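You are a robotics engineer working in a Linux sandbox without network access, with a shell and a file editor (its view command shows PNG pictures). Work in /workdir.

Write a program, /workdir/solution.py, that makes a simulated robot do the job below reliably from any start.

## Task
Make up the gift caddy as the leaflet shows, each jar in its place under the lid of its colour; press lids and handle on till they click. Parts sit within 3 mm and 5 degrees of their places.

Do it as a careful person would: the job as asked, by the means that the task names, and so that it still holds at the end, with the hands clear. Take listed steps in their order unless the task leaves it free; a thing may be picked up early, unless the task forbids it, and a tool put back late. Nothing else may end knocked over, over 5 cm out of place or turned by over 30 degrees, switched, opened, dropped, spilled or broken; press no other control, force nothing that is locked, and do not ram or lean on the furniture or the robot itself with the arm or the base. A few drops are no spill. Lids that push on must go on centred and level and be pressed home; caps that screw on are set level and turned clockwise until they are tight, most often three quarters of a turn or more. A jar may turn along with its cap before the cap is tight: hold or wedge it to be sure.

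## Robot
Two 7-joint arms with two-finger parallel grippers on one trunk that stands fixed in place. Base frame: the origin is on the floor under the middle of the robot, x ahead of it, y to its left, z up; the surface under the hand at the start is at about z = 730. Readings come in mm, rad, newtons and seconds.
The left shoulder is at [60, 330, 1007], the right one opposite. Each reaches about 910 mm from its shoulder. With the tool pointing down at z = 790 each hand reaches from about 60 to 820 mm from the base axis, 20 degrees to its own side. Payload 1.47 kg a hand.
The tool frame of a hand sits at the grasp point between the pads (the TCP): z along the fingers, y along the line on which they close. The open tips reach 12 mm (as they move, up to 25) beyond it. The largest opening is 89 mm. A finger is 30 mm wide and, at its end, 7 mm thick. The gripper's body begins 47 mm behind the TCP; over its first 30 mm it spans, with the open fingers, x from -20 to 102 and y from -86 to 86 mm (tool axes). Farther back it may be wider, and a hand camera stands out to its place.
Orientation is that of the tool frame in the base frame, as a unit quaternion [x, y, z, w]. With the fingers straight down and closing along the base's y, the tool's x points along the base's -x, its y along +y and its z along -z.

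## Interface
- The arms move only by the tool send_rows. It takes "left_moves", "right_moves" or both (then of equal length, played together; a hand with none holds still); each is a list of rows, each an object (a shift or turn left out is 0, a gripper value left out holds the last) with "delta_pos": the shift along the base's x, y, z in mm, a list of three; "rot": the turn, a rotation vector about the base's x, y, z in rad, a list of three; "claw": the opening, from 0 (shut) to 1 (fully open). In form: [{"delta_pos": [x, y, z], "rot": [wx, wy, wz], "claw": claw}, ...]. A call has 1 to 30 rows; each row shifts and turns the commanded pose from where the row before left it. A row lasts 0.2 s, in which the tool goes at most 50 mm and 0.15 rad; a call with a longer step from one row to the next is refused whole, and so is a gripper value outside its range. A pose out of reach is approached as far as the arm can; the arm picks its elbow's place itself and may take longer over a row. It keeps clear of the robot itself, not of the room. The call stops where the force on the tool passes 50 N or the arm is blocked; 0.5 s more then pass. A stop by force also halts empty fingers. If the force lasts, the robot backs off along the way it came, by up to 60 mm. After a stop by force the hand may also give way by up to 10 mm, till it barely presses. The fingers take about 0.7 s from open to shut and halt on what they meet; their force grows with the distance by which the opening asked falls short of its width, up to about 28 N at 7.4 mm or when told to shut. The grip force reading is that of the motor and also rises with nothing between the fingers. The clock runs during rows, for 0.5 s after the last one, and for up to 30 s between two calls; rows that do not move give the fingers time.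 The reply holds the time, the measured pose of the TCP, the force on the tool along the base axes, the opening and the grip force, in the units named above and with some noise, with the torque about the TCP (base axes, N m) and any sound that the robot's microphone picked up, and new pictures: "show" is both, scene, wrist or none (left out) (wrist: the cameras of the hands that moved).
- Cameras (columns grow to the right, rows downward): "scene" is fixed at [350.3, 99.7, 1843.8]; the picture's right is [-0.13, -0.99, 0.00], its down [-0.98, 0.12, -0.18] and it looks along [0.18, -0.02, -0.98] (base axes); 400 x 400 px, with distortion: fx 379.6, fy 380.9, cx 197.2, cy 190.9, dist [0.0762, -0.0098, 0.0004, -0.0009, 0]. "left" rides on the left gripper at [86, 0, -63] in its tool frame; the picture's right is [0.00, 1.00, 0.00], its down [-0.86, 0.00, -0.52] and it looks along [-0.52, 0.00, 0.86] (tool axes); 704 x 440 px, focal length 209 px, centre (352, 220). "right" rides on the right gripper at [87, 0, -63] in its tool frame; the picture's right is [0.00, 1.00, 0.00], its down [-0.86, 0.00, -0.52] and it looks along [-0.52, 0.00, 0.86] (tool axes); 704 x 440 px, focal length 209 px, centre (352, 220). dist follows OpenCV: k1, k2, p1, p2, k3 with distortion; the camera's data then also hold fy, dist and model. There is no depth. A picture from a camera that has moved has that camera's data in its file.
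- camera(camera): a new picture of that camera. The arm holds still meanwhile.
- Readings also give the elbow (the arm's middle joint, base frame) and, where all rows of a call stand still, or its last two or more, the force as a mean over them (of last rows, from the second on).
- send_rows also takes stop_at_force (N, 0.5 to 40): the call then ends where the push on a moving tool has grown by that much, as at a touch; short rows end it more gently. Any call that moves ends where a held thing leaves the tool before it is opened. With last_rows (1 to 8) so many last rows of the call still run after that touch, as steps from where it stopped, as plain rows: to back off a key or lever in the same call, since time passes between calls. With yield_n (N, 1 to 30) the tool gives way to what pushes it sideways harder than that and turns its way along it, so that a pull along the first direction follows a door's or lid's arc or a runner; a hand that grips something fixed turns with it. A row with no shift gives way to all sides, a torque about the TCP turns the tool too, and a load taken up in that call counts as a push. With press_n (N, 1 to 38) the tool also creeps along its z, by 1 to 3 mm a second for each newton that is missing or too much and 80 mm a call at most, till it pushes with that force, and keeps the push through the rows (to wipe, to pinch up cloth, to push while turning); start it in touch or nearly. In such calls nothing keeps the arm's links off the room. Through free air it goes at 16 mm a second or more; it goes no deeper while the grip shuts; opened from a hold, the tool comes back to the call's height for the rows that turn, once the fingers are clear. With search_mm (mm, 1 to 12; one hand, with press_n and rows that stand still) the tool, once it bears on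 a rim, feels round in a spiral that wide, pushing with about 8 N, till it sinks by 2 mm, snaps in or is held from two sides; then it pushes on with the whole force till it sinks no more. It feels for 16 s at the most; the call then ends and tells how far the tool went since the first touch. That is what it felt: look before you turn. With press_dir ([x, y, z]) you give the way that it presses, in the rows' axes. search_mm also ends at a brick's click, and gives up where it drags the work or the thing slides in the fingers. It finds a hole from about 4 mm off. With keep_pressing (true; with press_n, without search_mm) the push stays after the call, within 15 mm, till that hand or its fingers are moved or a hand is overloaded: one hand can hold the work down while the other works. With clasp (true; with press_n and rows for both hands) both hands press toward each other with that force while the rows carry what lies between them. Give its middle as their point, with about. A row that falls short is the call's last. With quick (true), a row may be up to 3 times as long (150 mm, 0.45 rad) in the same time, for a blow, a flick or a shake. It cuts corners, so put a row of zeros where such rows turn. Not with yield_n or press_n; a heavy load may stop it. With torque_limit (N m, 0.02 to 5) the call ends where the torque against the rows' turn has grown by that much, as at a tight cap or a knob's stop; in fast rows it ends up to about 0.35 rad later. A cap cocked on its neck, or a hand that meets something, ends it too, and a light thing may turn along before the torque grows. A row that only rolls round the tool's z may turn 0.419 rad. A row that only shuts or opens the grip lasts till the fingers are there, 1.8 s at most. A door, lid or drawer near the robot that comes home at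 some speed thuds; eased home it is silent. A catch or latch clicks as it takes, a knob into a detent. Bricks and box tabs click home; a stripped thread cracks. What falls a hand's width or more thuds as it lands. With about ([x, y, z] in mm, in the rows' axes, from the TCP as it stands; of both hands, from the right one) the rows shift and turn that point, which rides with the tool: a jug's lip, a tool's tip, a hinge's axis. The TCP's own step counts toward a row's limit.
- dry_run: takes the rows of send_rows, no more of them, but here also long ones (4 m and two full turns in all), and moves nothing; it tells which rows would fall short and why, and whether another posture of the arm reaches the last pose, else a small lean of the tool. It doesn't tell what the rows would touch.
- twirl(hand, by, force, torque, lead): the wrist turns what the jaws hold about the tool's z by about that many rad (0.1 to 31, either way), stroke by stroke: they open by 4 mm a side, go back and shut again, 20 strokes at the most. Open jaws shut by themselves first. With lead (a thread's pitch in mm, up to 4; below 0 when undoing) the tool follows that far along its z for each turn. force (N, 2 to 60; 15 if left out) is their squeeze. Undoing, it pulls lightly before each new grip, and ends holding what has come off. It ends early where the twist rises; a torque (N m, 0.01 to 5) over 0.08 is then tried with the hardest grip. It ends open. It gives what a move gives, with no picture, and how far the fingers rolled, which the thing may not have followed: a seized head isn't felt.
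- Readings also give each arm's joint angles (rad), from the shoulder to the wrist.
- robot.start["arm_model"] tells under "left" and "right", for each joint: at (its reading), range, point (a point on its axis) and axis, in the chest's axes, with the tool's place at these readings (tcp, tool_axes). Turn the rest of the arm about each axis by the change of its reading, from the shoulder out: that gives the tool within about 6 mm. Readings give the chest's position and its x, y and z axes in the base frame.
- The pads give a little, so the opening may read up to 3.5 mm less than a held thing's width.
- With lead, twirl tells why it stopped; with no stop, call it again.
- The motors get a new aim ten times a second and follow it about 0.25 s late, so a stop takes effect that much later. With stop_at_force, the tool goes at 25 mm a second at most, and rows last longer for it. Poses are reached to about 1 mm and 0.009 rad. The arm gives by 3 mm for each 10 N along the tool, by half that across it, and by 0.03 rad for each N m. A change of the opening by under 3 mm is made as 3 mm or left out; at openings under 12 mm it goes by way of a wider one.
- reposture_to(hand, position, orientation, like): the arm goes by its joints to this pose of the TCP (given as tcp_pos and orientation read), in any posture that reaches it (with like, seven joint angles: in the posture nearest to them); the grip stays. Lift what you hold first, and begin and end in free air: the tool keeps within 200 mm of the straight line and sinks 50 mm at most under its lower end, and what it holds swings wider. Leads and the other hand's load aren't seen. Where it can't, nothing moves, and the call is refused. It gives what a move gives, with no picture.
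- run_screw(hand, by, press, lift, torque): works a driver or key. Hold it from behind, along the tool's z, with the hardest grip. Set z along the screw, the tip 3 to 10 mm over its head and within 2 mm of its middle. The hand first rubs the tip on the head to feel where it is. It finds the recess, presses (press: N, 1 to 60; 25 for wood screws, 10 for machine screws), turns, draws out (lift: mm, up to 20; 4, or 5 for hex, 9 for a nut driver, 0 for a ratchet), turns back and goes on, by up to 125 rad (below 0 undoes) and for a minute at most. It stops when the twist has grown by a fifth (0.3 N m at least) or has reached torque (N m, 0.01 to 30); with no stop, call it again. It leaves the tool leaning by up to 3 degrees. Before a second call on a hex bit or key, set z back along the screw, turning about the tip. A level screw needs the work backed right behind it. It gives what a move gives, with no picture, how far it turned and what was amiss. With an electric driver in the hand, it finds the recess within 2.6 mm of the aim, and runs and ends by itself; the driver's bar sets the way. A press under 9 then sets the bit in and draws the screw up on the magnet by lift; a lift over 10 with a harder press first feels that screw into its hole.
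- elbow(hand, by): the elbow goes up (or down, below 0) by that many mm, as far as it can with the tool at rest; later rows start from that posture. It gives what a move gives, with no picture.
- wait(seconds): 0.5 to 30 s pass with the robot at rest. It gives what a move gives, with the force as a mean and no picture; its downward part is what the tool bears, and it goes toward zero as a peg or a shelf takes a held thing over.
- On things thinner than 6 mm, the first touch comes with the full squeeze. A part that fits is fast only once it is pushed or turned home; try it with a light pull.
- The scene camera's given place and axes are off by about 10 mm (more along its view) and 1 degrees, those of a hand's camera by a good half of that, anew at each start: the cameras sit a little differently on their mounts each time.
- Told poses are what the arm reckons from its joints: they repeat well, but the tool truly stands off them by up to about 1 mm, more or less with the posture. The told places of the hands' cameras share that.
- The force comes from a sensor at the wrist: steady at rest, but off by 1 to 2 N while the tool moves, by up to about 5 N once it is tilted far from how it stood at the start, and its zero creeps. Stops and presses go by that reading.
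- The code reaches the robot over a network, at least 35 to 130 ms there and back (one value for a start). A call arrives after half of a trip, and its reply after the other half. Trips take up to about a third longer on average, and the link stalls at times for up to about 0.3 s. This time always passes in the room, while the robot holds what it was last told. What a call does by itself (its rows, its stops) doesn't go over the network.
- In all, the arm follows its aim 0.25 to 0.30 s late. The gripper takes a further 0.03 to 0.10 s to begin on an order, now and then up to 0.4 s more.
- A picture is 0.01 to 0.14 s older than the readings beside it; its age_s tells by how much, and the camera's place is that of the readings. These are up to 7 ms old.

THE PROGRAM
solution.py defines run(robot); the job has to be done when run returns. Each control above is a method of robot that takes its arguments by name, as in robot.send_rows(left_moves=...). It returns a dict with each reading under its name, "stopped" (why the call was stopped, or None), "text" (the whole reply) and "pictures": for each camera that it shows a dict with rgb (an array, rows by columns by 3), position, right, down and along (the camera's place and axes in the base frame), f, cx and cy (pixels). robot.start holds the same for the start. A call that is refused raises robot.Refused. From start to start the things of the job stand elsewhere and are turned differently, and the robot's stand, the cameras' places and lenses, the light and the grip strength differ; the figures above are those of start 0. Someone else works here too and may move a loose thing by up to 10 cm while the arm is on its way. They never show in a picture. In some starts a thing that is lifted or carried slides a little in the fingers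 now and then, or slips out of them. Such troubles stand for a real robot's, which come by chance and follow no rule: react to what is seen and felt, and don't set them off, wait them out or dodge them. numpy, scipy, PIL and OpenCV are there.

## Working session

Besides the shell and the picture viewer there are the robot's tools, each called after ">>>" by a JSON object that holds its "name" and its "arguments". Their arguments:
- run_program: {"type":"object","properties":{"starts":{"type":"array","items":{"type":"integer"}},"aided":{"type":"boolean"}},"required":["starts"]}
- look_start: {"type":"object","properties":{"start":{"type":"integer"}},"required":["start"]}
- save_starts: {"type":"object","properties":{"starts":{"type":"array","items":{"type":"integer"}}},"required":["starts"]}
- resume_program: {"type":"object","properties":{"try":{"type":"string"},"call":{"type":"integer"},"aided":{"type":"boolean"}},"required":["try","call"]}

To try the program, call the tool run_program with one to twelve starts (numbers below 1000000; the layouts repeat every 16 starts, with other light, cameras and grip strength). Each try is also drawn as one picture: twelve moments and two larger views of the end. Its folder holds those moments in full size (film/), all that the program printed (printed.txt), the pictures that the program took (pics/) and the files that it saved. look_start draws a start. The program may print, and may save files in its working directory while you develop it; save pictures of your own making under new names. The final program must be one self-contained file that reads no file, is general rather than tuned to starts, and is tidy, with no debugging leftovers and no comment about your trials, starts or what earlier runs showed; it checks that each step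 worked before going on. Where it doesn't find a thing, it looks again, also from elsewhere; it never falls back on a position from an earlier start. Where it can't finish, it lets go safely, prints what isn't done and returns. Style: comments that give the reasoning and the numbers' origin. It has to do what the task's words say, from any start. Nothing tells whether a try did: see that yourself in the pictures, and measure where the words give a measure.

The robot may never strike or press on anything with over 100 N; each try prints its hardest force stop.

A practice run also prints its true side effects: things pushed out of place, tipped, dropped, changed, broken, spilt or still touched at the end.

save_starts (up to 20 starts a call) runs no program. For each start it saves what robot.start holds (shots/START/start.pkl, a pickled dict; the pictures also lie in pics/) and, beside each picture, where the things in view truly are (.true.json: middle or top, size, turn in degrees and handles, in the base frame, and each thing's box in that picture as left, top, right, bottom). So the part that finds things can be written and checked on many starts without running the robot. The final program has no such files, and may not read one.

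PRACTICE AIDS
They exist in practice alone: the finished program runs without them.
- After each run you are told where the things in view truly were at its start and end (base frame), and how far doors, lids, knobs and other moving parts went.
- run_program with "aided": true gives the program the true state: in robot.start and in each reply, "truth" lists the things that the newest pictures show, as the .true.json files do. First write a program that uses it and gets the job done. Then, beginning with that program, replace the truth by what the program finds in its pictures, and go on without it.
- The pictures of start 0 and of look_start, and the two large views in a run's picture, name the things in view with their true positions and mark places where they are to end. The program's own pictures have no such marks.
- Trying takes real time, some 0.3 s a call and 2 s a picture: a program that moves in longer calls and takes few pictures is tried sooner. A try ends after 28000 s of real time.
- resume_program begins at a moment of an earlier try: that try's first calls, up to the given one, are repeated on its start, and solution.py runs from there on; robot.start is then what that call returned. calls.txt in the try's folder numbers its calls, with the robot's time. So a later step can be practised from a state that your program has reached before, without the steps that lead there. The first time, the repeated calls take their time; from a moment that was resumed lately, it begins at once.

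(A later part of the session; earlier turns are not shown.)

```bash
cd /workdir && cat src/10_geometry.py src/20_kinematics.py src/30_solids.py src/35_kit.py src/40_hand.py
```

```text
import contextlib
import dataclasses
import functools
import itertools

import cv2
import numpy as np
from scipy import fft
from scipy.optimize import least_squares, linear_sum_assignment
from scipy.spatial.transform import Rotation

X, Y, UP = np.eye(3)
inverse = np.linalg.inv


# ---------------------------------------------------------------- poses (4 x 4, mm and degrees)

def pose(place=(0, 0, 0), axes=np.eye(3)):
    T = np.eye(4)
    T[:3, :3], T[:3, 3] = axes, place
    return T


def spin(axis, degrees):
    return Rotation.from_rotvec(np.radians(degrees) * np.asarray(axis, float)).as_matrix()


def standing(x, y, z, yaw=0.0):
    return pose((x, y, z), spin(UP, yaw))


def shifted(T, by):
    return pose(T[:3, 3] + by, T[:3, :3])


def raised(T, by):
    return shifted(T, by * UP)


def backed(T, by):
    """A tool's pose drawn back between its pads: straight up if they stand upright, and the more
    along the fingers the flatter they lie."""
    up = UP - T[2, 1] * T[:3, 1]
    return shifted(T, by * unit(up - (1 - np.linalg.norm(up)) * T[:3, 2]))


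def swung(axis, degrees, pivot):
    """A turn about an axis through the pivot."""
    R = spin(axis, degrees)
    return pose(pivot - R @ pivot, R)


def carry(T, points):
    """Points moved by T; columns beyond the third ride along unchanged."""
    points = np.array(points, float)
    points[..., :3] = points[..., :3] @ T[:3, :3].T + T[:3, 3]
    return points


def turn_between(A, B):
    """The rotation vector (base axes, rad) that takes A's axes to B's."""
    return Rotation.from_matrix(B[:3, :3] @ A[:3, :3].T).as_rotvec()


def between(A, B, share):
    turn = Rotation.from_rotvec(share * turn_between(A, B)).as_matrix()
    return pose(A[:3, 3] + share * (B[:3, 3] - A[:3, 3]), turn @ A[:3, :3])


def steps_between(A, B, length):
    """How many steps lead from A to B if each goes at most that many mm, or 3 mrad for each mm."""
    return int(max(np.linalg.norm(B[:3, 3] - A[:3, 3]), np.linalg.norm(turn_between(A, B)) / 0.003) / length) + 1


def yaw_of(T):
    return np.degrees(np.arctan2(T[1, 0], T[0, 0]))


def tilt_of(T):
    """By how many degrees the z axis is off the upright."""
    return np.degrees(np.arccos(np.clip(T[2, 2], -1, 1)))


def wrapped(degrees):
    return (degrees + 180) % 360 - 180


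def unit(v):
    return v / (np.linalg.norm(v, axis=-1, keepdims=True) + 1e-12)


def tool_axes(yaw, tilt, roll=0):
    """Fingers down with the camera toward yaw; tilt leans the tips that way, roll sideways."""
    return spin(UP, yaw) @ spin(Y, -tilt) @ spin(X, 180 + roll)


# ---------------------------------------------------------------- arm kinematics

class Linkage:
    """The joints of one arm, from the model that the robot tells at the start."""

    def __init__(self, start, side):
        model = start["arm_model"][side]
        chest = pose(start["chest position"], np.array(start["chest axes"]).T)
        self.zero, self.limits = np.array(model["at"]), np.array(model["range"])
        self.points = carry(chest, model["point"])
        self.axes = unit(np.array(model["axis"]) @ chest[:3, :3].T)
        self.tool = chest @ pose(model["tcp"], np.array(model["tool_axes"]).T)
        self.shoulder = self.points[0]
        # The wrist joint sits behind the TCP and to one side of the tool's axis.
        wrist = carry(inverse(self.tool), self.points[5])
        self.wrist_back, self.wrist_aside = -wrist[2], np.hypot(wrist[0], wrist[1])
        # How far to the left the elbow may go; until the room is known, no farther than the shoulders.
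        self.leftmost = abs(self.shoulder[1]) - 5

    def forward(self, q):
        """The tool's pose, and a point and the direction of each joint's axis."""
        turns = Rotation.from_rotvec(self.axes * (q - self.zero)[:, None]).as_matrix()
        R, t = np.eye(3), np.zeros(3)
        points, axes = np.empty((7, 3)), np.empty((7, 3))
        for i, turn in enumerate(turns):
            points[i], axes[i] = R @ self.points[i] + t, R @ self.axes[i]
            R = R @ turn
            t = points[i] - R @ self.points[i]
        return pose(t, R) @ self.tool, points, axes

    def stretch(self, T):
        """The least distance from shoulder to wrist joint with which the tool takes this pose."""
        out = T[:3, 3] - self.wrist_back * T[:3, 2] - self.shoulder
        along = out @ T[:3, 2]
        return np.hypot(along, np.linalg.norm(out - along * T[:3, 2]) - self.wrist_aside)

    def follow(self, q, goal, elbow_normal=None):
        """Joints for goal by least joint motion from q, as the robot follows rows; None if there
        are none. With elbow_normal the elbow is also brought into the plane across that."""
        for _ in range(40):
            T, points, axes = self.forward(q)
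            # Lengths in metres, so that they weigh about as much as the angles.
            J = np.vstack([np.cross(axes, T[:3, 3] - points).T / 1000, axes.T])
            miss = np.r_[(goal[:3, 3] - T[:3, 3]) / 1000, turn_between(T, goal)]
            arrived = np.linalg.norm(miss) < 5e-4
            if elbow_normal is not None:
                swing = np.cross(axes, points[3] - points) @ elbow_normal * (np.arange(7) < 3)
                J = np.vstack([J, swing / 1000])
                miss = np.r_[miss, (self.shoulder - points[3]) @ elbow_normal / 1000]
            if arrived and np.linalg.norm(miss) < 2e-3:
                inside = (q > self.limits[:, 0] + 0.05) & (q < self.limits[:, 1] - 0.05)
                return q if inside.all() else None
            step = J.T @ np.linalg.solve(J @ J.T + 1e-5 * np.eye(len(J)), miss)
            q = q + step * min(1, 0.4 / np.abs(step).max())
        return None

    def postures(self, goal):
        """Joints for goal with the elbow up, and then with it leaning more and more to the right,
        away from the wall along the table's left side."""
        out = goal[:3, 3] - self.wrist_back * goal[:3, 2] - self.shoulder
        bearing = np.degrees(np.arctan2(out[1], out[0]))
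        roll = wrapped(np.degrees(np.arctan2(goal[0, 1], -goal[1, 1])) - bearing)
        sense = np.sign(self.axes[0, 2])
        guess = np.array([sense * np.radians(bearing), 0.4, 0, 1.8, 0, 1.0, -sense * np.radians(roll)])
        for lean in (0, 8, 16, 26, 38):
            q = self.follow(guess, goal, spin(unit(out), lean) @ unit(np.cross(UP, out)))
            # If it leans, it leans well over: from a nearly upright upper arm it would swing wildly.
            if q is not None and self.forward(q)[1][3, 1] < self.leftmost and (lean == 0 or abs(q[1]) > 0.55):
                if abs(q[2]) > np.pi / 2:
                    # Half a turn of joints 1 and 3 with joint 2 mirrored is the same posture, off the limits.
                    q[:3] = q[0] - np.pi * np.sign(q[0]), -q[1], q[2] - np.pi * np.sign(q[2])
                yield q

    def leaned(self, q, degrees):
        """The tool's pose and the joints after the whole arm has rolled to the right about its shoulder."""
        T, points, _ = self.forward(q)
        roll = swung(X, degrees, self.shoulder)
        normal = unit(np.cross(points[3] - self.shoulder, points[5] - self.shoulder))
        return roll @ T, self.follow(q, roll @ T, roll[:3, :3] @ normal)


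# ---------------------------------------------------------------- solids and shapes

class Solid:
    """A box, or a cylinder along its own z, given by its pose and half sizes."""

    def __init__(self, T, half, is_round=False):
        self.T, self.half, self.is_round = T, np.array(half, float), is_round
        self.reach = np.linalg.norm(half)

    def placed(self, T):
        return Solid(T @ self.T, self.half, self.is_round)

    def distance(self, points):
        """How far each point lies outside (below 0: inside)."""
        p = np.abs((points - self.T[:3, 3]) @ self.T[:3, :3])
        if self.is_round:
            over = np.c_[np.hypot(p[:, 0], p[:, 1]), p[:, 2]] - self.half[1:]
        else:
            over = p - self.half
        return np.linalg.norm(np.maximum(over, 0), axis=1) + np.minimum(over.max(axis=1), 0)

    def hides(self, eye, points, grow=0.0):
        """Whether the solid, grown by some mm, cuts the line from the eye to each point."""
        half = self.half + grow
        start = (eye - self.T[:3, 3]) @ self.T[:3, :3]
        way = (points - eye) @ self.T[:3, :3] + 1e-9
        a, b = (-half - start) / way, (half - start) / way
        enter, leave = np.minimum(a, b), np.maximum(a, b)
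        if self.is_round:
            speed = (way[:, :2] ** 2).sum(axis=1)
            nearest = -(way[:, :2] @ start[:2]) / speed
            inside = nearest ** 2 - (start[:2] @ start[:2] - half[0] ** 2) / speed
            chord = np.where(inside > 0, np.sqrt(np.abs(inside)), -1.0)
            enter[:, 0], leave[:, 0] = nearest - chord, nearest + chord
        return np.maximum(enter.max(axis=1), 0) < np.minimum(leave.min(axis=1), 1)

    def skin(self, spacing):
        """Points all over the surface."""
        steps = [np.linspace(-1, 1, int(2 * h / spacing) + 2) for h in self.half]
        grid = np.array(list(itertools.product(*steps)))
        grid = grid[np.abs(grid).max(axis=1) == 1]
        if self.is_round:
            grid[:, :2] = unit(grid[:, :2]) * np.abs(grid[:, :2]).max(axis=1, keepdims=True)
        return carry(self.T, grid * self.half)


def clearance(skin, solids, enough=30.0):
    """The least gap, up to `enough`, between solids and a body given as rows of point and radius."""
    points, radii = skin[:, :3], skin[:, 3]
    middle = points.mean(axis=0)
    extent = (np.linalg.norm(points - middle, axis=1) + radii).max() + enough
    near = [solid for solid in solids if np.linalg.norm(solid.T[:3, 3] - middle) < extent + solid.reach]
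    return min([(solid.distance(points) - radii).min() for solid in near] + [enough])


def box(x, y, z):
    """A box by its (low, high) along each axis."""
    bounds = np.array([x, y, z], float)
    return Solid(pose(bounds.mean(axis=1)), np.abs(bounds[:, 1] - bounds[:, 0]) / 2)


def cylinder(radius, low, high):
    return tube(radius, (0, 0, low), (0, 0, high))


def tube(radius, a, b):
    """A cylinder from point a to point b."""
    way = np.subtract(b, a, dtype=float)
    axes = Rotation.align_vectors([way], [UP])[0].as_matrix()
    return Solid(pose(a + way / 2, axes), (radius, radius, np.linalg.norm(way) / 2), True)


def ring(count):
    """Cosines and sines of angles spread evenly round a circle."""
    angles = np.linspace(0, 2 * np.pi, count, endpoint=False)
    return np.c_[np.cos(angles), np.sin(angles)]


# An edge is a table with a row every few mm: a point, the direction of the edge there, and a
# radius. With a radius the row stands for the outline of a rod round that line, which lies
# elsewhere for each viewpoint; the radius's sign tells the side.

def line(*corners, spacing=3.0):
    rows = []
    for a, b in zip(np.array(corners[:-1], float), np.array(corners[1:], float)):
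        count = max(1, int(np.linalg.norm(b - a) / spacing))
        rows += [np.r_[a + (b - a) * (i + 0.5) / count, unit(b - a), 0] for i in range(count)]
    return np.array(rows)


def rectangle(x, y, z, spacing=3.0):
    return line(*[(x[i], y[j], z) for i, j in ((0, 0), (1, 0), (1, 1), (0, 1), (0, 0))], spacing=spacing)


def circle(radius, z, x=0.0, y=0.0, spacing=3.0):
    count = int(2 * np.pi * radius / spacing)
    return np.array([(x + radius * c, y + radius * s, z, -s, c, 0, 0) for c, s in ring(count)])


def rod(radius, *corners):
    axis = line(*corners)[:, :6]
    return np.vstack([np.c_[axis, np.full(len(axis), side * radius)] for side in (1, -1)])


class Shape:
    """What a kind of thing fills (solids), which edges it shows, and what of it can't be seen
    through (all of it, unless told), in its own frame."""

    def __init__(self, solids, edges, opaque=None):
        self.solids, self.edges, self.opaque = solids, np.vstack(edges), opaque or solids

    def skin(self):
        """Rows of a point on its surface and a radius of 0."""
        return np.pad(np.vstack([solid.skin(12) for solid in self.solids]), ((0, 0), (0, 1)))

    def __add__(self, other):
        return Shape(self.solids + other.solids, [self.edges, other.edges])

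    def moved(self, T):
        edges = np.c_[carry(T, self.edges[:, :3]), self.edges[:, 3:6] @ T[:3, :3].T, self.edges[:, 6]]
        return Shape(self.at(T), [edges], [solid.placed(T) for solid in self.opaque])

    def at(self, T):
        return [solid.placed(T) for solid in self.solids]

    def resting(self, axes, height=0):
        """The pose with these axes in which its middle is over the origin, its lowest point at that height."""
        points = self.skin[:, :3] @ axes.T
        low, high = points.min(axis=0), points.max(axis=0)
        return pose((*-(low + high)[:2] / 2, height - low[2]), axes)


# ---------------------------------------------------------------- the kit
# Each thing's frame has its origin in the middle of its underside, z up. Flat parts and the handle
# run along their x. The caddy's x points away from its card pocket. Sizes are measured on the parts.

TABLE = 730.0
STAND_FLOOR = 4.0       # dividers, card and handle wait in stands, this far above the table


def plate(length, thick, height, notches=(), from_top=True, printed=()):
    """A flat part on edge; each notch is 5 mm wide and reaches half way through its height."""
    a, b = length / 2, thick / 2
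    ends = [-a] + [x + side * 2.5 for x in notches for side in (-1, 1)] + [a]
    cut, whole = (height, 0) if from_top else (0, height)
    edges = [line((x, -b, z), (x, b, z), spacing=1) for x in (-a, a) for z in (0, height)]
    for y in (-b, b):
        edges += [line((-a, y, cut), (-a, y, whole), (a, y, whole), (a, y, cut))]
        edges += [line((x0, y, cut), (x1, y, cut)) for x0, x1 in zip(ends[::2], ends[1::2])]
        edges += [line((x, y, cut), (x, y, height / 2)) for x in ends[1:-1]]
    return Shape([box((-a, a), (-b, b), (0, height))], edges + list(printed))


def block(x, y, z):
    """A box with all its edges."""
    posts = [line((i, j, z[0]), (i, j, z[1])) for i in x for j in y]
    return Shape([box(x, y, z)], posts + [rectangle(x, y, level) for level in z])


LONG_DIVIDER = plate(210, 4, 40, (-36, 36))
SHORT_DIVIDER = plate(138, 4, 40, (0,), from_top=False)
RACK = Shape([box((-65, 65), (-55, 55), (-STAND_FLOOR, 0))]
             + [box((s * 40, s * 62), (-52, 52), (0, 14)) for s in (1, -1)], [rectangle((-65, 65), (-55, 55), -2)])
RACK_SLOTS = (LONG_DIVIDER, pose((0, 40, 0))), (SHORT_DIVIDER, pose()), (SHORT_DIVIDER, pose((0, -40, 0)))
CARD = plate(70, 3, 68)                         # printed on its -y face
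CARD_STAND = block((-30, 30), (-12, 12), (-STAND_FLOOR, 14.5))

FLOOR, RIM = 6.0, 46.0                          # heights of the caddy's floor and of its walls
SOCKET_Y, SOCKET_TOP = 123.0, 40.0
POCKET = Shape([box((-84, -76), (-40, 40), (0, 20))],
               [line((-76, -40, z), (-84, -40, z), (-84, 40, z), (-76, 40, z)) for z in (0, 20)])
CADDY = Shape(
    [box((-76, 76), (-112, 112), (0, FLOOR))]
    + [box((s * 70, s * 76), (-112, 112), (0, RIM)) for s in (1, -1)]
    + [box((-76, 76), (s * 106, s * 112), (0, RIM)) for s in (1, -1)]
    + [box((-11, 11), (s * 112, s * 134), (0, SOCKET_TOP)) for s in (1, -1)],
    [rectangle((-76, 76), (-112, 112), RIM), rectangle((-70, 70), (-106, 106), RIM),
     rectangle((-76, 76), (-112, 112), 0, spacing=6)]
    + [line((x, y, 0), (x, y, RIM)) for x in (-76, 76) for y in (-112, 112)]
    + [line((-11, s * 112, SOCKET_TOP), (-11, s * 134, SOCKET_TOP), (11, s * 134, SOCKET_TOP),
            (11, s * 112, SOCKET_TOP)) for s in (1, -1)]
    + [circle(5.8, SOCKET_TOP, y=s * SOCKET_Y) for s in (1, -1)])

JAR_RADIUS, JAR_HEIGHT = 27.2, 70.0
BAND = (31.0, 56.5)                             # the coloured label round the clear jar
LYING_JAR = Shape([cylinder(JAR_RADIUS, 0, 58), cylinder(24.3, 58, JAR_HEIGHT)],
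                  [circle(JAR_RADIUS, z) for z in BAND] + [rod(JAR_RADIUS, (0, 0, BAND[0]), (0, 0, BAND[1]))],
                  [cylinder(JAR_RADIUS, BAND[0], BAND[1] - 0.5)])
# Its clear rim shows only from above.
JAR = Shape(LYING_JAR.solids, [LYING_JAR.edges, circle(24.3, JAR_HEIGHT, spacing=2)], LYING_JAR.opaque)

# A lid is 58 by 14 mm; its edges are rounded, so its outline lies a little inside that.
LID_HEIGHT = 14.0
LID = Shape([cylinder(28.2, 0, 13)], [circle(28.8, 12.8, spacing=2), circle(28.3, 0)])

BAR = 135.5                                     # height of the handle's grip


def bow(bend=34.5, wire=4.8):
    """The handle's two bent rods, each from a foot up and over to the grip."""
    arc = [(SOCKET_Y - bend + bend * np.cos(a), 0, BAR - bend + bend * np.sin(a)) for a in np.linspace(0, np.pi / 2, 5)]
    half = np.array([(SOCKET_Y, 0, 0), *arc, (43, 0, BAR)])
    sides = half, half * (-1, 1, 1)
    solids = [tube(wire, a, b) for side in sides for a, b in zip(side, side[1:])]
    edges = [rod(wire, *side) for side in sides] + [circle(wire, 0, x=side[0, 0], spacing=1.5) for side in sides]
    return Shape(solids, edges)


HANDLE = bow() + block((-43, 43), (-7.7, 7.7), (BAR - 7.7, BAR + 7.7))
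HANDLE_STAND = Shape(
    [box((-140, 140), (-15, 15), (-STAND_FLOOR, 0))] + [tube(12, (x, 0, 0), (x, 0, 35.5)) for x in (-123, 123)],
    [rectangle((-140, 140), (-15, 15), -2)] + [circle(11.8, 35.5, x=x) for x in (-123, 123)])

# The leaflet's board stands in its frame's x-z plane and leans back with it.
LEAFLET = Shape([box((-213, 213), (-3, 8), (0, 480))], [line((-210, 0, 300), (-210, 0, 4), (210, 0, 4), (210, 0, 300))])


# ---------------------------------------------------------------- the hand (tool frame)

WIDE_OPEN = 88.8
PAD_WIDTH = 30.0


def tip_length(opening):
    """How far the tips reach beyond the TCP: they swing on 55 mm links, from 12 mm to 25 mm."""
    return np.sqrt(55 ** 2 - (opening / 2 - 8.9) ** 2) - 29.8


def fingers(opening):
    """Each finger as boxes: its 7 mm end, its shank, and the links that flare out behind it."""
    tip, inner = tip_length(opening), opening / 2
    steps = ((0, 12, 7), (12, 42, 14), (42, 60, 30), (60, 85, 45))   # from, to behind the tip; thickness
    return [box((-15, 15), (side * inner, side * (inner + thick)), (tip - back, tip - front))
            for side in (1, -1) for front, back, thick in steps]


HAND_BODY = [
    box((-26, 32), (-55, 55), (-90, -44)),       # housing, front part
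    box((-38, 40), (-48, 48), (-190, -90)),      # housing, back part and flange
    box((-58, -33), (-19, 19), (-121, -81)),     # cable box
]
HAND_CAMERA = box((40, 114), (-46, 46), (-102, -60))
CAMERA_AT = np.array([86.0, 0, -64])


@functools.cache
def hand_skin(opening):
    """Rows of a point on the hand and the radius that it stands for: the finger ends are known
    closely, the rest only to some 4 mm."""
    parts = fingers(opening)
    fine, coarse = parts[:2] + parts[4:6], parts[2:4] + parts[6:] + HAND_BODY + [HAND_CAMERA]
    return np.vstack([np.c_[points, np.full(len(points), radius)]
                      for solids, spacing, radius in ((fine, 8, 0), (coarse, 16, 4))
                      for points in (solid.skin(spacing) for solid in solids)])


def pinch(x, level, yaw, tilt, width):
    """The tool's pose, in a thing's frame, for taking it from above at x. The fingers' lowest
    corner is at the given level, and the more they lean, the nearer that corner they touch."""
    axes, slant = tool_axes(yaw, tilt), np.sin(np.radians(tilt))
    aside = np.clip(18 * slant, -7, 7)
    return pose((x, 0, level + PAD_WIDTH / 2 * abs(slant) - aside * slant) - axes @ (-aside, 0, tip_length(width)), axes)

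# The outline of the open fingers' ends as the hand's own camera sees it. Their edges are rounded,
# so it lies a little inside the boxes above.
FINGER_OUTLINE = Shape([], [edge for s in (1, -1) for edge in (
    line((-11, s * 45.8, 12.2), (11, s * 45.8, 12.2), spacing=1),
    line((-15, s * 44.85, 7), (-15, s * 44.85, -20), spacing=1),
    line((15, s * 47.5, 10.2), (15, s * 50, 10.2), spacing=0.3),
    line((15, s * 52.1, 8), (15, s * 52.1, 2), spacing=0.5))])
```

```bash
cd /workdir && cat src/50_vision.py src/55_calibration.py src/60_search.py src/62_reading.py
```

```text
# ---------------------------------------------------------------- pictures and edge fitting

def lookup(image, pixels):
    """Bilinear values of an image at an array of (column, row) places."""
    flat = pixels.reshape(-1, 2).astype(np.float32)
    # remap takes a table with fewer than 32767 rows and columns.
    table = np.resize(flat, (len(flat) // 512 + 1, 512, 2))
    values = cv2.remap(image, table, None, cv2.INTER_LINEAR, borderMode=cv2.BORDER_REPLICATE)
    return values.reshape(-1, *image.shape[2:])[:len(flat)].reshape(*pixels.shape[:-1], *image.shape[2:])


class View:
    """A hand camera's picture, the camera's pose, and the parts of the hand that stand in it."""

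    def __init__(self, picture, camera, blind=()):
        self.rgb, self.camera, self.blind = picture["rgb"], camera, list(blind)
        self.focal = picture["f"]
        # The told centre counts from the picture's corner, array indices from the first pixel's middle.
        self.centre = np.array([picture["cx"], picture["cy"]]) - 0.5
        self.smooth = cv2.GaussianBlur(self.rgb.astype(np.float32), (0, 0), 0.6)

    @property
    def eye(self):
        return self.camera[:3, 3]

    def project(self, points):
        local = (points - self.eye) @ self.camera[:3, :3]
        return self.centre + self.focal * local[..., :2] / np.maximum(local[..., 2:], 1e-3)

    def rays(self, pixels):
        """Unit rays through pixels, in the camera's own axes."""
        return unit(np.c_[(pixels - self.centre) / self.focal, np.ones(len(pixels))])

    def shows(self, points, others=()):
        pixels = self.project(points)
        seen = ((pixels > 3) & (pixels < np.array(self.rgb.shape[1::-1]) - 4)).all(axis=1)
        for solids, grow in ((self.blind, 1.5), (others, -0.4)):
            for solid in solids:
                seen[seen] = ~solid.hides(self.eye, points[seen], grow)
        return seen

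    def clear(self):
        """1 at each pixel that the hand leaves free, else 0."""
        rows, columns = self.rgb.shape[:2]
        pixels = np.mgrid[2:rows:4, 2:columns:4][::-1].reshape(2, -1).T
        free = self.shows(carry(self.camera, 400 * self.rays(pixels))).reshape(rows // 4, -1)
        return cv2.resize(cv2.erode(free.astype(np.float32), None), (columns, rows))

    def outline(self, edges, T):
        """Where the rows of an edge table lie for this view (base frame), and their directions."""
        points, ways, radii = carry(T, edges[:, :3]), edges[:, 3:6] @ T[:3, :3].T, edges[:, 6:]
        across = np.cross(ways, points - self.eye)
        sight = 1 - (radii / np.linalg.norm(across, axis=1, keepdims=True)) ** 2
        # A rod that is seen end-on has no outline along it; such rows get no direction.
        return points + radii * unit(across) / np.sqrt(np.maximum(sight, 0.1)), ways * (sight > 0.1)


def nudge(freedom, amounts):
    """A small change of pose along the named freedoms (mm, degrees)."""
    change = dict.fromkeys(("x", "y", "z", "roll", "pitch", "yaw"), 0.0)
    change.update(zip(freedom, amounts))
    values = np.array(list(change.values()))
    return pose(values[:3], Rotation.from_rotvec(np.radians(values[3:])).as_matrix())


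PROFILE_STEP = 0.5      # pixels
FAINT_EDGE = 0.035      # change of colour per pixel, as a share of the brightness, that counts half


def edge_profiles(shape, T, views, freedom, others, width):
    """For each visible edge point: how strong an edge the picture shows at each offset across
    it, and how many pixels it moves that way per unit of each freedom."""
    offsets = np.arange(-width, width + 0.1, PROFILE_STEP)
    solids = [solid.placed(T) for solid in shape.opaque] + list(others)
    strengths, slopes = [np.zeros((0, len(offsets) - 2))], [np.zeros((0, len(freedom)))]
    for view in views:
        points, ways = view.outline(shape.edges, T)
        along = view.project(points + ways) - view.project(points)
        # An edge seen nearly end-on covers too few pixels to count.
        seen = view.shows(points, solids) & (np.linalg.norm(along, axis=1) > 0.2)
        if not seen.any():
            continue
        pixels, along = view.project(points[seen]), unit(along[seen])
        normals = along[:, ::-1] * (1, -1)
        across = pixels[:, None] + offsets[:, None] * normals[:, None]
        colours = sum(lookup(view.smooth, across + step * along[:, None]) for step in (-1, 0, 1)) / 3
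        change = np.linalg.norm(colours[:, 2:] - colours[:, :-2], axis=2) / (2 * PROFILE_STEP)
        strengths.append(change / (np.linalg.norm(colours, axis=2).mean(axis=1, keepdims=True) + 60))
        moved = [view.project(view.outline(shape.edges[seen], T @ nudge(freedom, step))[0])
                 for step in 0.1 * np.eye(len(freedom))]
        slopes.append(np.array([((m - pixels) * normals).sum(axis=1) / 0.1 for m in moved]).T)
    return np.vstack(strengths), np.vstack(slopes)


def best_on_grid(strengths, slopes, spans):
    """The change of pose, each freedom within its span, that lays the most points on edges."""
    pace = np.sqrt((slopes ** 2).mean(axis=0)) + 1e-6
    # Steps of about 0.8 pixels, but no more than some 10000 trials in all.
    most = int(10000 ** (1 / len(spans))) // 2
    counts = np.clip(np.ceil(spans * pace / 0.8), 1, most).astype(int)
    trials = np.array(list(itertools.product(*[np.linspace(-s, s, 2 * n + 1) for s, n in zip(spans, counts)])))
    thin = slice(None, None, len(slopes) // 500 + 1)
    scores = strengths[thin] / (strengths[thin] + FAINT_EDGE)
    columns = np.rint(trials @ slopes[thin].T / PROFILE_STEP).astype(int) + scores.shape[1] // 2
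    total = scores[np.arange(len(scores)), np.clip(columns, 0, scores.shape[1] - 1)].mean(axis=1)
    # Of two equally good poses take the one nearer the guess.
    return trials[np.argmax(total - 0.01 * ((trials / spans) ** 2).sum(axis=1))]


def nearest_peaks(strengths):
    """Offset (pixels) and trust (0 to 1) of the edge that lies nearest the middle of each profile."""
    left, mid, right = strengths[:, :-2], strengths[:, 1:-1], strengths[:, 2:]
    offsets = (np.arange(mid.shape[1]) - mid.shape[1] // 2) * PROFILE_STEP
    trust = (mid >= left) * (mid > right) * mid ** 2 / (mid ** 2 + FAINT_EDGE ** 2)
    pick = np.arange(len(mid)), np.argmax(trust / (1 + offsets ** 2), axis=1)
    summit = (right - left) / (2 * (2 * mid - left - right) + 1e-9) * PROFILE_STEP
    return np.where(trust[pick] > 0, offsets[pick[1]] + summit[pick], 0), trust[pick]


def fit(shape, T, views, spans, others=()):
    """Lays a shape's edges on the pictures' edges. spans tells, by freedom in the shape's own
    frame, how far the pose may be off. Gives the pose and its support: the share of the edges
    in view that the pictures bear out, 0 if too little is in view."""
    freedom, spans = list(spans), np.array(list(spans.values()), float)
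    strengths, slopes = edge_profiles(shape, T, views, freedom, others, 2)
    if len(slopes) < 12:
        return T, 0.0
    width = min(40, int(np.percentile(np.abs(slopes) @ spans, 90)) + 2)
    amounts = best_on_grid(*edge_profiles(shape, T, views, freedom, others, width), spans)
    for tolerance in (1.0, 0.7, 0.5, 0.5):
        strengths, slopes = edge_profiles(shape, T @ nudge(freedom, amounts), views, freedom, others, 3)
        if len(slopes) < 12:
            return T, 0.0
        offsets, trust = nearest_peaks(strengths)
        weights = trust / (1 + (offsets / tolerance) ** 2) ** 2
        # A freedom that the pictures hardly show stays near the guess.
        hold = 4 / spans ** 2
        normal = slopes.T @ (slopes * weights[:, None]) + np.diag(hold)
        amounts = amounts + np.linalg.solve(normal, slopes.T @ (weights * offsets) - hold * amounts)
    return T @ nudge(freedom, amounts), float(np.mean(trust * (np.abs(offsets) < 0.8)))


# ---------------------------------------------------------------- finding the camera's true mount

def matched_rays(views):
    """Features that two views share: both views' numbers and the ray in each (camera axes)."""
    sift = cv2.SIFT_create(contrastThreshold=0.02, enable_precise_upscale=True)
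    found = []
    for view in views:
        keys, codes = sift.detectAndCompute(cv2.cvtColor(view.rgb, cv2.COLOR_RGB2GRAY), None)
        pixels = np.array([key.pt for key in keys])
        found.append((pixels, np.sqrt(codes / codes.sum(axis=1, keepdims=True))))
    rows = []
    for i, j in itertools.combinations(range(len(views)), 2):
        pairs = cv2.BFMatcher().knnMatch(found[i][1], found[j][1], k=2)
        clear = [(a.queryIdx, a.trainIdx) for a, b in pairs if a.distance < 0.75 * b.distance]
        first, second = np.array(clear, int).reshape(-1, 2).T
        u, v = found[i][0][first], found[j][0][second]
        # What stays at its place in the picture is part of the hand.
        rows.append(np.c_[np.tile((i, j), (len(u), 1)), views[i].rays(u), views[j].rays(v)][
            np.linalg.norm(u - v, axis=1) > 4])
    return np.vstack(rows)


def crossings(cameras, matches):
    """Where each match's two rays pass each other, and the angle (rad) by which they miss."""
    A, B = cameras[matches[:, 0].astype(int)], cameras[matches[:, 1].astype(int)]
    a = np.einsum("nij,nj->ni", A[:, :3, :3], matches[:, 2:5])
    b = np.einsum("nij,nj->ni", B[:, :3, :3], matches[:, 5:8])
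    base, normal = B[:, :3, 3] - A[:, :3, 3], np.cross(a, b)
    square = (normal ** 2).sum(axis=1) + 1e-12
    s, t = ((np.cross(base, ray) * normal).sum(axis=1) / square for ray in (b, a))
    miss = (unit(normal) * base).sum(axis=1) / np.hypot(s, t)
    return A[:, :3, 3] + s[:, None] * a, np.where((s > 60) & (t > 60), miss, 1.0)


def calibrate(pictures, tools, mount):
    """The camera's pose in the tool frame, from pictures taken at the given tool poses with the
    fingers wide open, starting from the told mount. Also gives points of the room, triangulated.

    The room's features, seen from several sides, fix how the camera is turned but only roughly
    where it sits; the fingers, whose size is known, then fix the place to a few tenths of a mm."""
    views = [View(picture, tool @ mount) for picture, tool in zip(pictures, tools)]
    matches = matched_rays(views)
    points, miss = crossings(np.array([view.camera for view in views]), matches)
    matches = matches[(np.abs(miss) < 0.06) & (np.abs(points[:, 2] - TABLE - 150) < 220)]
    # Of all pictures' median only the hand is left sharp.
    median = dict(pictures[0], rgb=np.median([picture["rgb"] for picture in pictures], axis=0))

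    def poses(x):
        changes = x.reshape(-1, 6)
        turns = Rotation.from_rotvec(np.radians(changes[:, 3:])).as_matrix()
        own, *slack = [pose(change[:3], turn) for change, turn in zip(changes, turns)]
        return mount @ own, np.array([tool @ play @ mount @ own for tool, play in zip(tools, slack)])

    def misfit(x, softness, spread):
        pixels = crossings(poses(x)[1], matches)[1] * views[0].focal / softness
        return np.r_[np.sign(pixels) * np.sqrt(np.log1p(pixels ** 2)) * softness / 0.3, x / spread]

    # Each told tool pose may be off by some 0.5 mm and 0.1 degrees of its own.
    play = np.tile([0.5] * 3 + [0.1] * 3, len(tools))
    x = np.zeros(6 + len(play))
    for softness, place_spread, span in ((8, 15, 0), (3, 15, 0), (1, 15, 7), (0.5, 0.1, 2), (0.5, 0.1, 1)):
        spread = np.r_[[place_spread] * 3, [1.0] * 3, play]
        x = least_squares(misfit, x, args=(softness, spread), x_scale=spread, max_nfev=12).x
        if span:
            mount, x[:6] = poses(x)[0], 0
            off = fit(FINGER_OUTLINE, pose(), [View(median, mount)], dict(x=span, y=span, z=span))[0]
            mount = shifted(mount, -off[:3, 3])
    points, miss = crossings(poses(x)[1], matches)
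    return mount, points[np.abs(miss) * views[0].focal < 0.7]


# ---------------------------------------------------------------- searching the table

class Plan:
    """A part of the table as if seen from straight above. Each view is laid onto a level plane;
    only the edges that truly lie at that plane's height fall on each other in all of them."""

    CELL = 2.0

    def __init__(self, views, low, high):
        self.views, self.corner = views, np.array(low, float)
        self.size = tuple(int(n) for n in (np.array(high) - low) / self.CELL)
        self.places = np.dstack(np.meshgrid(*[np.arange(n) for n in self.size])) * self.CELL + self.corner
        self.edges = functools.cache(self.edges)

    def laid(self, view, z):
        """The view's colours on the plane, and how sharply it sees each cell (0: not at all)."""
        lens = np.array([[view.focal, 0, view.centre[0]], [0, view.focal, view.centre[1]], [0, 0, 1]])
        cells = np.array([[self.CELL, 0, self.corner[0]], [0, self.CELL, self.corner[1]], [0, 0, z], [0, 0, 1]])
        warp = lens @ inverse(view.camera)[:3] @ cells
        colours, clear = (cv2.warpPerspective(image, warp, self.size, flags=cv2.INTER_LINEAR | cv2.WARP_INVERSE_MAP)
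                          for image in (view.smooth, view.clear))
        height, aside = view.eye[2] - z, self.places - view.eye[:2]
        ahead = aside @ view.camera[:2, 2] > height * view.camera[2, 2]
        # The solid angle under which the camera sees a cell, scaled to 1 for 300 mm straight below.
        angle = 300 ** 2 * max(height, 0) / ((aside ** 2).sum(axis=2) + height ** 2) ** 1.5
        return colours, (clear * ahead * angle).astype(np.float32)

    def edges(self, z):
        """For each cell a complex number: its size tells how clear an edge lies there at this
        height, its angle is twice the edge's direction, so that dark and light sides count alike."""
        total, weights = 0, 0.05
        for view in self.views:
            colours, weight = self.laid(view, z)
            dx, dy = (cv2.Sobel(colours, -1, *order, scale=1 / 8) for order in ((1, 0), (0, 1)))
            doubled = ((dy - 1j * dx) ** 2).sum(axis=2)
            strength = np.sqrt(np.abs(doubled)) / (np.linalg.norm(colours, axis=2) + 60)
            total = total + weight * doubled / (np.abs(doubled) + 1e-6) * strength / (strength + FAINT_EDGE)
            weights = weights + weight
        return total / weights

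    def places_for(self, shape, base, levels, yaws, count):
        """The likeliest poses of a shape that stands at height base, judged by its fairly level
        edges: those at the given heights above that, each height counting alike, or else all that
        show from above."""
        edges = shape.edges[np.abs(shape.edges[:, 5]) < 0.7]
        if levels:
            rows = [edges[np.abs(edges[:, 2] - level) < 1] for level in levels]
            shares = [1 / len(row) / len(levels) for row in rows]
        else:
            hidden = np.any([solid.hides(1e4 * UP, edges[:, :3] + 1.5 * UP, 0.5) for solid in shape.opaque], axis=0)
            edges = edges[~hidden | (edges[:, 6] != 0)]
            heights = 4 * np.rint(edges[:, 2] / 4)
            levels = np.unique(heights)
            rows, shares = [edges[heights == level] for level in levels], [1 / len(edges)] * len(levels)
        padded = [fft.next_fast_len(n + 80) for n in self.size[::-1]]
        fields = [fft.fft2(self.edges(base + level), padded) for level in levels]
        scores = []
        for yaw in yaws:
            spectrum = 0
            for field, edges, share in zip(fields, rows, shares):
                ways = (edges[:, 3] + 1j * edges[:, 4]) * np.exp(1j * np.radians(yaw))
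                points = (edges[:, 0] + 1j * edges[:, 1]) * np.exp(1j * np.radians(yaw)) + 1j * ways * edges[:, 6]
                stencil = np.zeros(padded, np.complex64)
                cells = [np.rint(part / self.CELL).astype(int) for part in (points.imag, points.real)]
                np.add.at(stencil, tuple(cells), ways ** 2 * share)
                spectrum = spectrum + field * np.conj(fft.fft2(stencil))
            scores.append(fft.ifft2(spectrum).real[:self.size[1], :self.size[0]].astype(np.float32))
        best, turn = np.max(scores, axis=0), np.argmax(scores, axis=0)
        peaks = np.argwhere((best == cv2.dilate(best, np.ones((13, 13)))) & (best > 0.03))
        peaks = sorted(map(tuple, peaks), key=lambda cell: -best[cell])[:count]
        return [standing(*self.places[cell], base, yaws[turn[cell]]) for cell in peaks]


# ---------------------------------------------------------------- reading the pictures

# Hue of each colour in degrees (red 0, green 120), with the table taken as white.
HUES = dict(red=1, orange=23, yellow=50, green=124, blue=-140, pink=-28)


def white_of(view):
    """The colour of the table in this view; most of it is bare."""
    spots = np.array(list(itertools.product(range(330, 850, 20), range(-450, 450, 20), [TABLE])))
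    return np.median(lookup(view.smooth, view.project(spots[view.shows(spots)])), axis=0)


def tint(colours):
    """Colours as complex numbers: the angle is the hue, the size the saturation."""
    return colours @ np.exp(2j * np.pi / 3 * np.arange(3)) / (colours.max(axis=-1) + 1e-6)


def tint_at(paint, T, views, solids):
    """The prevailing tint of a thing at T. Its paint is given as rows of a point and the way that
    it faces; a point counts only in the views that see it, and not just edge-on."""
    points, facing = carry(T, paint[:, :3]), paint[:, 3:] @ T[:3, :3].T
    tints = np.concatenate([
        tint(lookup(view.smooth, view.project(points)) / white_of(view))[
            view.shows(points, solids) & ((unit(view.eye - points) * facing).sum(axis=1) > 0.2)] for view in views])
    return np.median(tints.real) + 1j * np.median(tints.imag) if len(tints) else 0j


def hue_error(found, colour):
    return abs(wrapped(np.degrees(np.angle(found)) - HUES[colour]))


def pocket_sign(T, views):
    """Above 0 if the caddy at T has its pocket on its -x side, where it breaks the even look of
    the wall's foot (by 30 % and more; shadows alone make 10 %). 0 if that side is not in view."""
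    spots = carry(T, list(itertools.product((-79, -82.5, -85), (-80, -60, 60, 80, -25, -8, 8, 25), [20])))
    changes = []
    for view in views:
        if view.shows(spots, CADDY.at(T)).all():
            beside, pocket = lookup(view.smooth, view.project(spots)).reshape(3, 2, 4, 3).mean(axis=2).swapaxes(0, 1)
            changes.append(np.linalg.norm(pocket - beside) / np.linalg.norm(beside) - 0.2)
    return np.median(changes) if changes else 0.0


def pattern_sign(spots, facing, views):
    """Above 0 if a patch shows a pattern: its brightness then varies by over 10 %, that of a plain
    one by under 5 %. 0 if it is not in view."""
    greys = [lookup(view.smooth, view.project(spots)).sum(axis=1) for view in views
             if unit(view.eye - spots[0]) @ facing > 0.25 and view.shows(spots).all()]
    return np.median([grey.std() / grey.mean() - 0.07 for grey in greys]) if greys else 0.0


def print_sign(T, views):
    """Above 0 if the card at T has its print on its -y face."""
    return pattern_sign(carry(T, list(itertools.product(range(-28, 29, 2), [-2], range(22, 62, 2)))), -T[:3, 1], views)


def foot_sign(T, views):
    """Above 0 if a lying jar's foot is where T has it; the crackers show through it."""
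    return pattern_sign(carry(T, list(itertools.product([0], range(-20, 21, 2), range(4, 16, 2)))), UP, views)


def find_leaflet(points, views, near):
    """The leaflet's pose: the steep plane that holds most of the room's points around `near`."""
    points = points[(points[:, 2] > TABLE + 35) & (np.linalg.norm(points[:, :2] - near[:2], axis=1) < 380)]
    a, b, c = points[np.random.default_rng(0).integers(len(points), size=(3, 400))]
    normals = unit(np.cross(b - a, c - a))
    close = np.abs(normals @ points.T - (normals * a).sum(axis=1, keepdims=True)) < 4
    steep = np.linalg.norm(normals[:, :2], axis=1) > 0.7
    points = points[close[np.argmax(close.sum(axis=1) * steep)]]
    middle = points.mean(axis=0)
    back = np.linalg.svd(points - middle, full_matrices=False)[2][2]
    back = back * np.sign(back[0])
    across = unit(np.cross(back, UP))
    rising = np.cross(across, back)
    foot = middle - rising * (middle[2] - TABLE) / rising[2]
    foot = foot + across * np.mean(np.percentile((points - foot) @ across, (2, 98)))
    return fit(LEAFLET, pose(foot, np.c_[across, back, rising]), views, dict(x=70))[0]


def find_wall(plan):
    """The wall, which stands just beyond the long straight edge of the table on the left."""
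    along_x = plan.edges(TABLE).real.mean(axis=1) * (plan.places[:, 0, 1] > 400)
    edge = plan.places[np.argmax(along_x), 0, 1] if along_x.max() > 0.25 else plan.places[-1, 0, 1]
    return box((-500, 1500), (edge + 18, edge + 300), (0, 2000))


class Clutter:
    """Whatever else lies on the table: the places where no view sees the bare top though no known
    thing hides it. It serves as a solid of a finger's length in height."""

    T, reach, TOP = pose(), np.inf, TABLE + 45

    def __init__(self, plan, known):
        bare = np.zeros(plan.size[::-1], bool)
        for view in plan.views:
            colours, weight = plan.laid(view, TABLE)
            colours = colours / white_of(view)
            bare |= (weight > 0.05) & (np.abs(tint(colours)) < 0.15) & (colours.max(axis=2) > 0.4)
        spots = np.c_[plan.places[~bare], np.full((~bare).sum(), TABLE + 2)]
        hidden = ~np.any([view.shows(spots, known) for view in plan.views], axis=0)
        bare[~bare] = hidden | (np.min([solid.distance(spots) for solid in known], axis=0) < 8)
        bare = cv2.morphologyEx(bare.astype(np.uint8), cv2.MORPH_CLOSE, np.ones((3, 3)))
        self.corner, self.room = plan.corner, cv2.distanceTransform(bare, cv2.DIST_L2, 5) * plan.CELL

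    def distance(self, points):
        return np.hypot(lookup(self.room, (points[:, :2] - self.corner) / Plan.CELL), np.maximum(points[:, 2] - self.TOP, 0))
```

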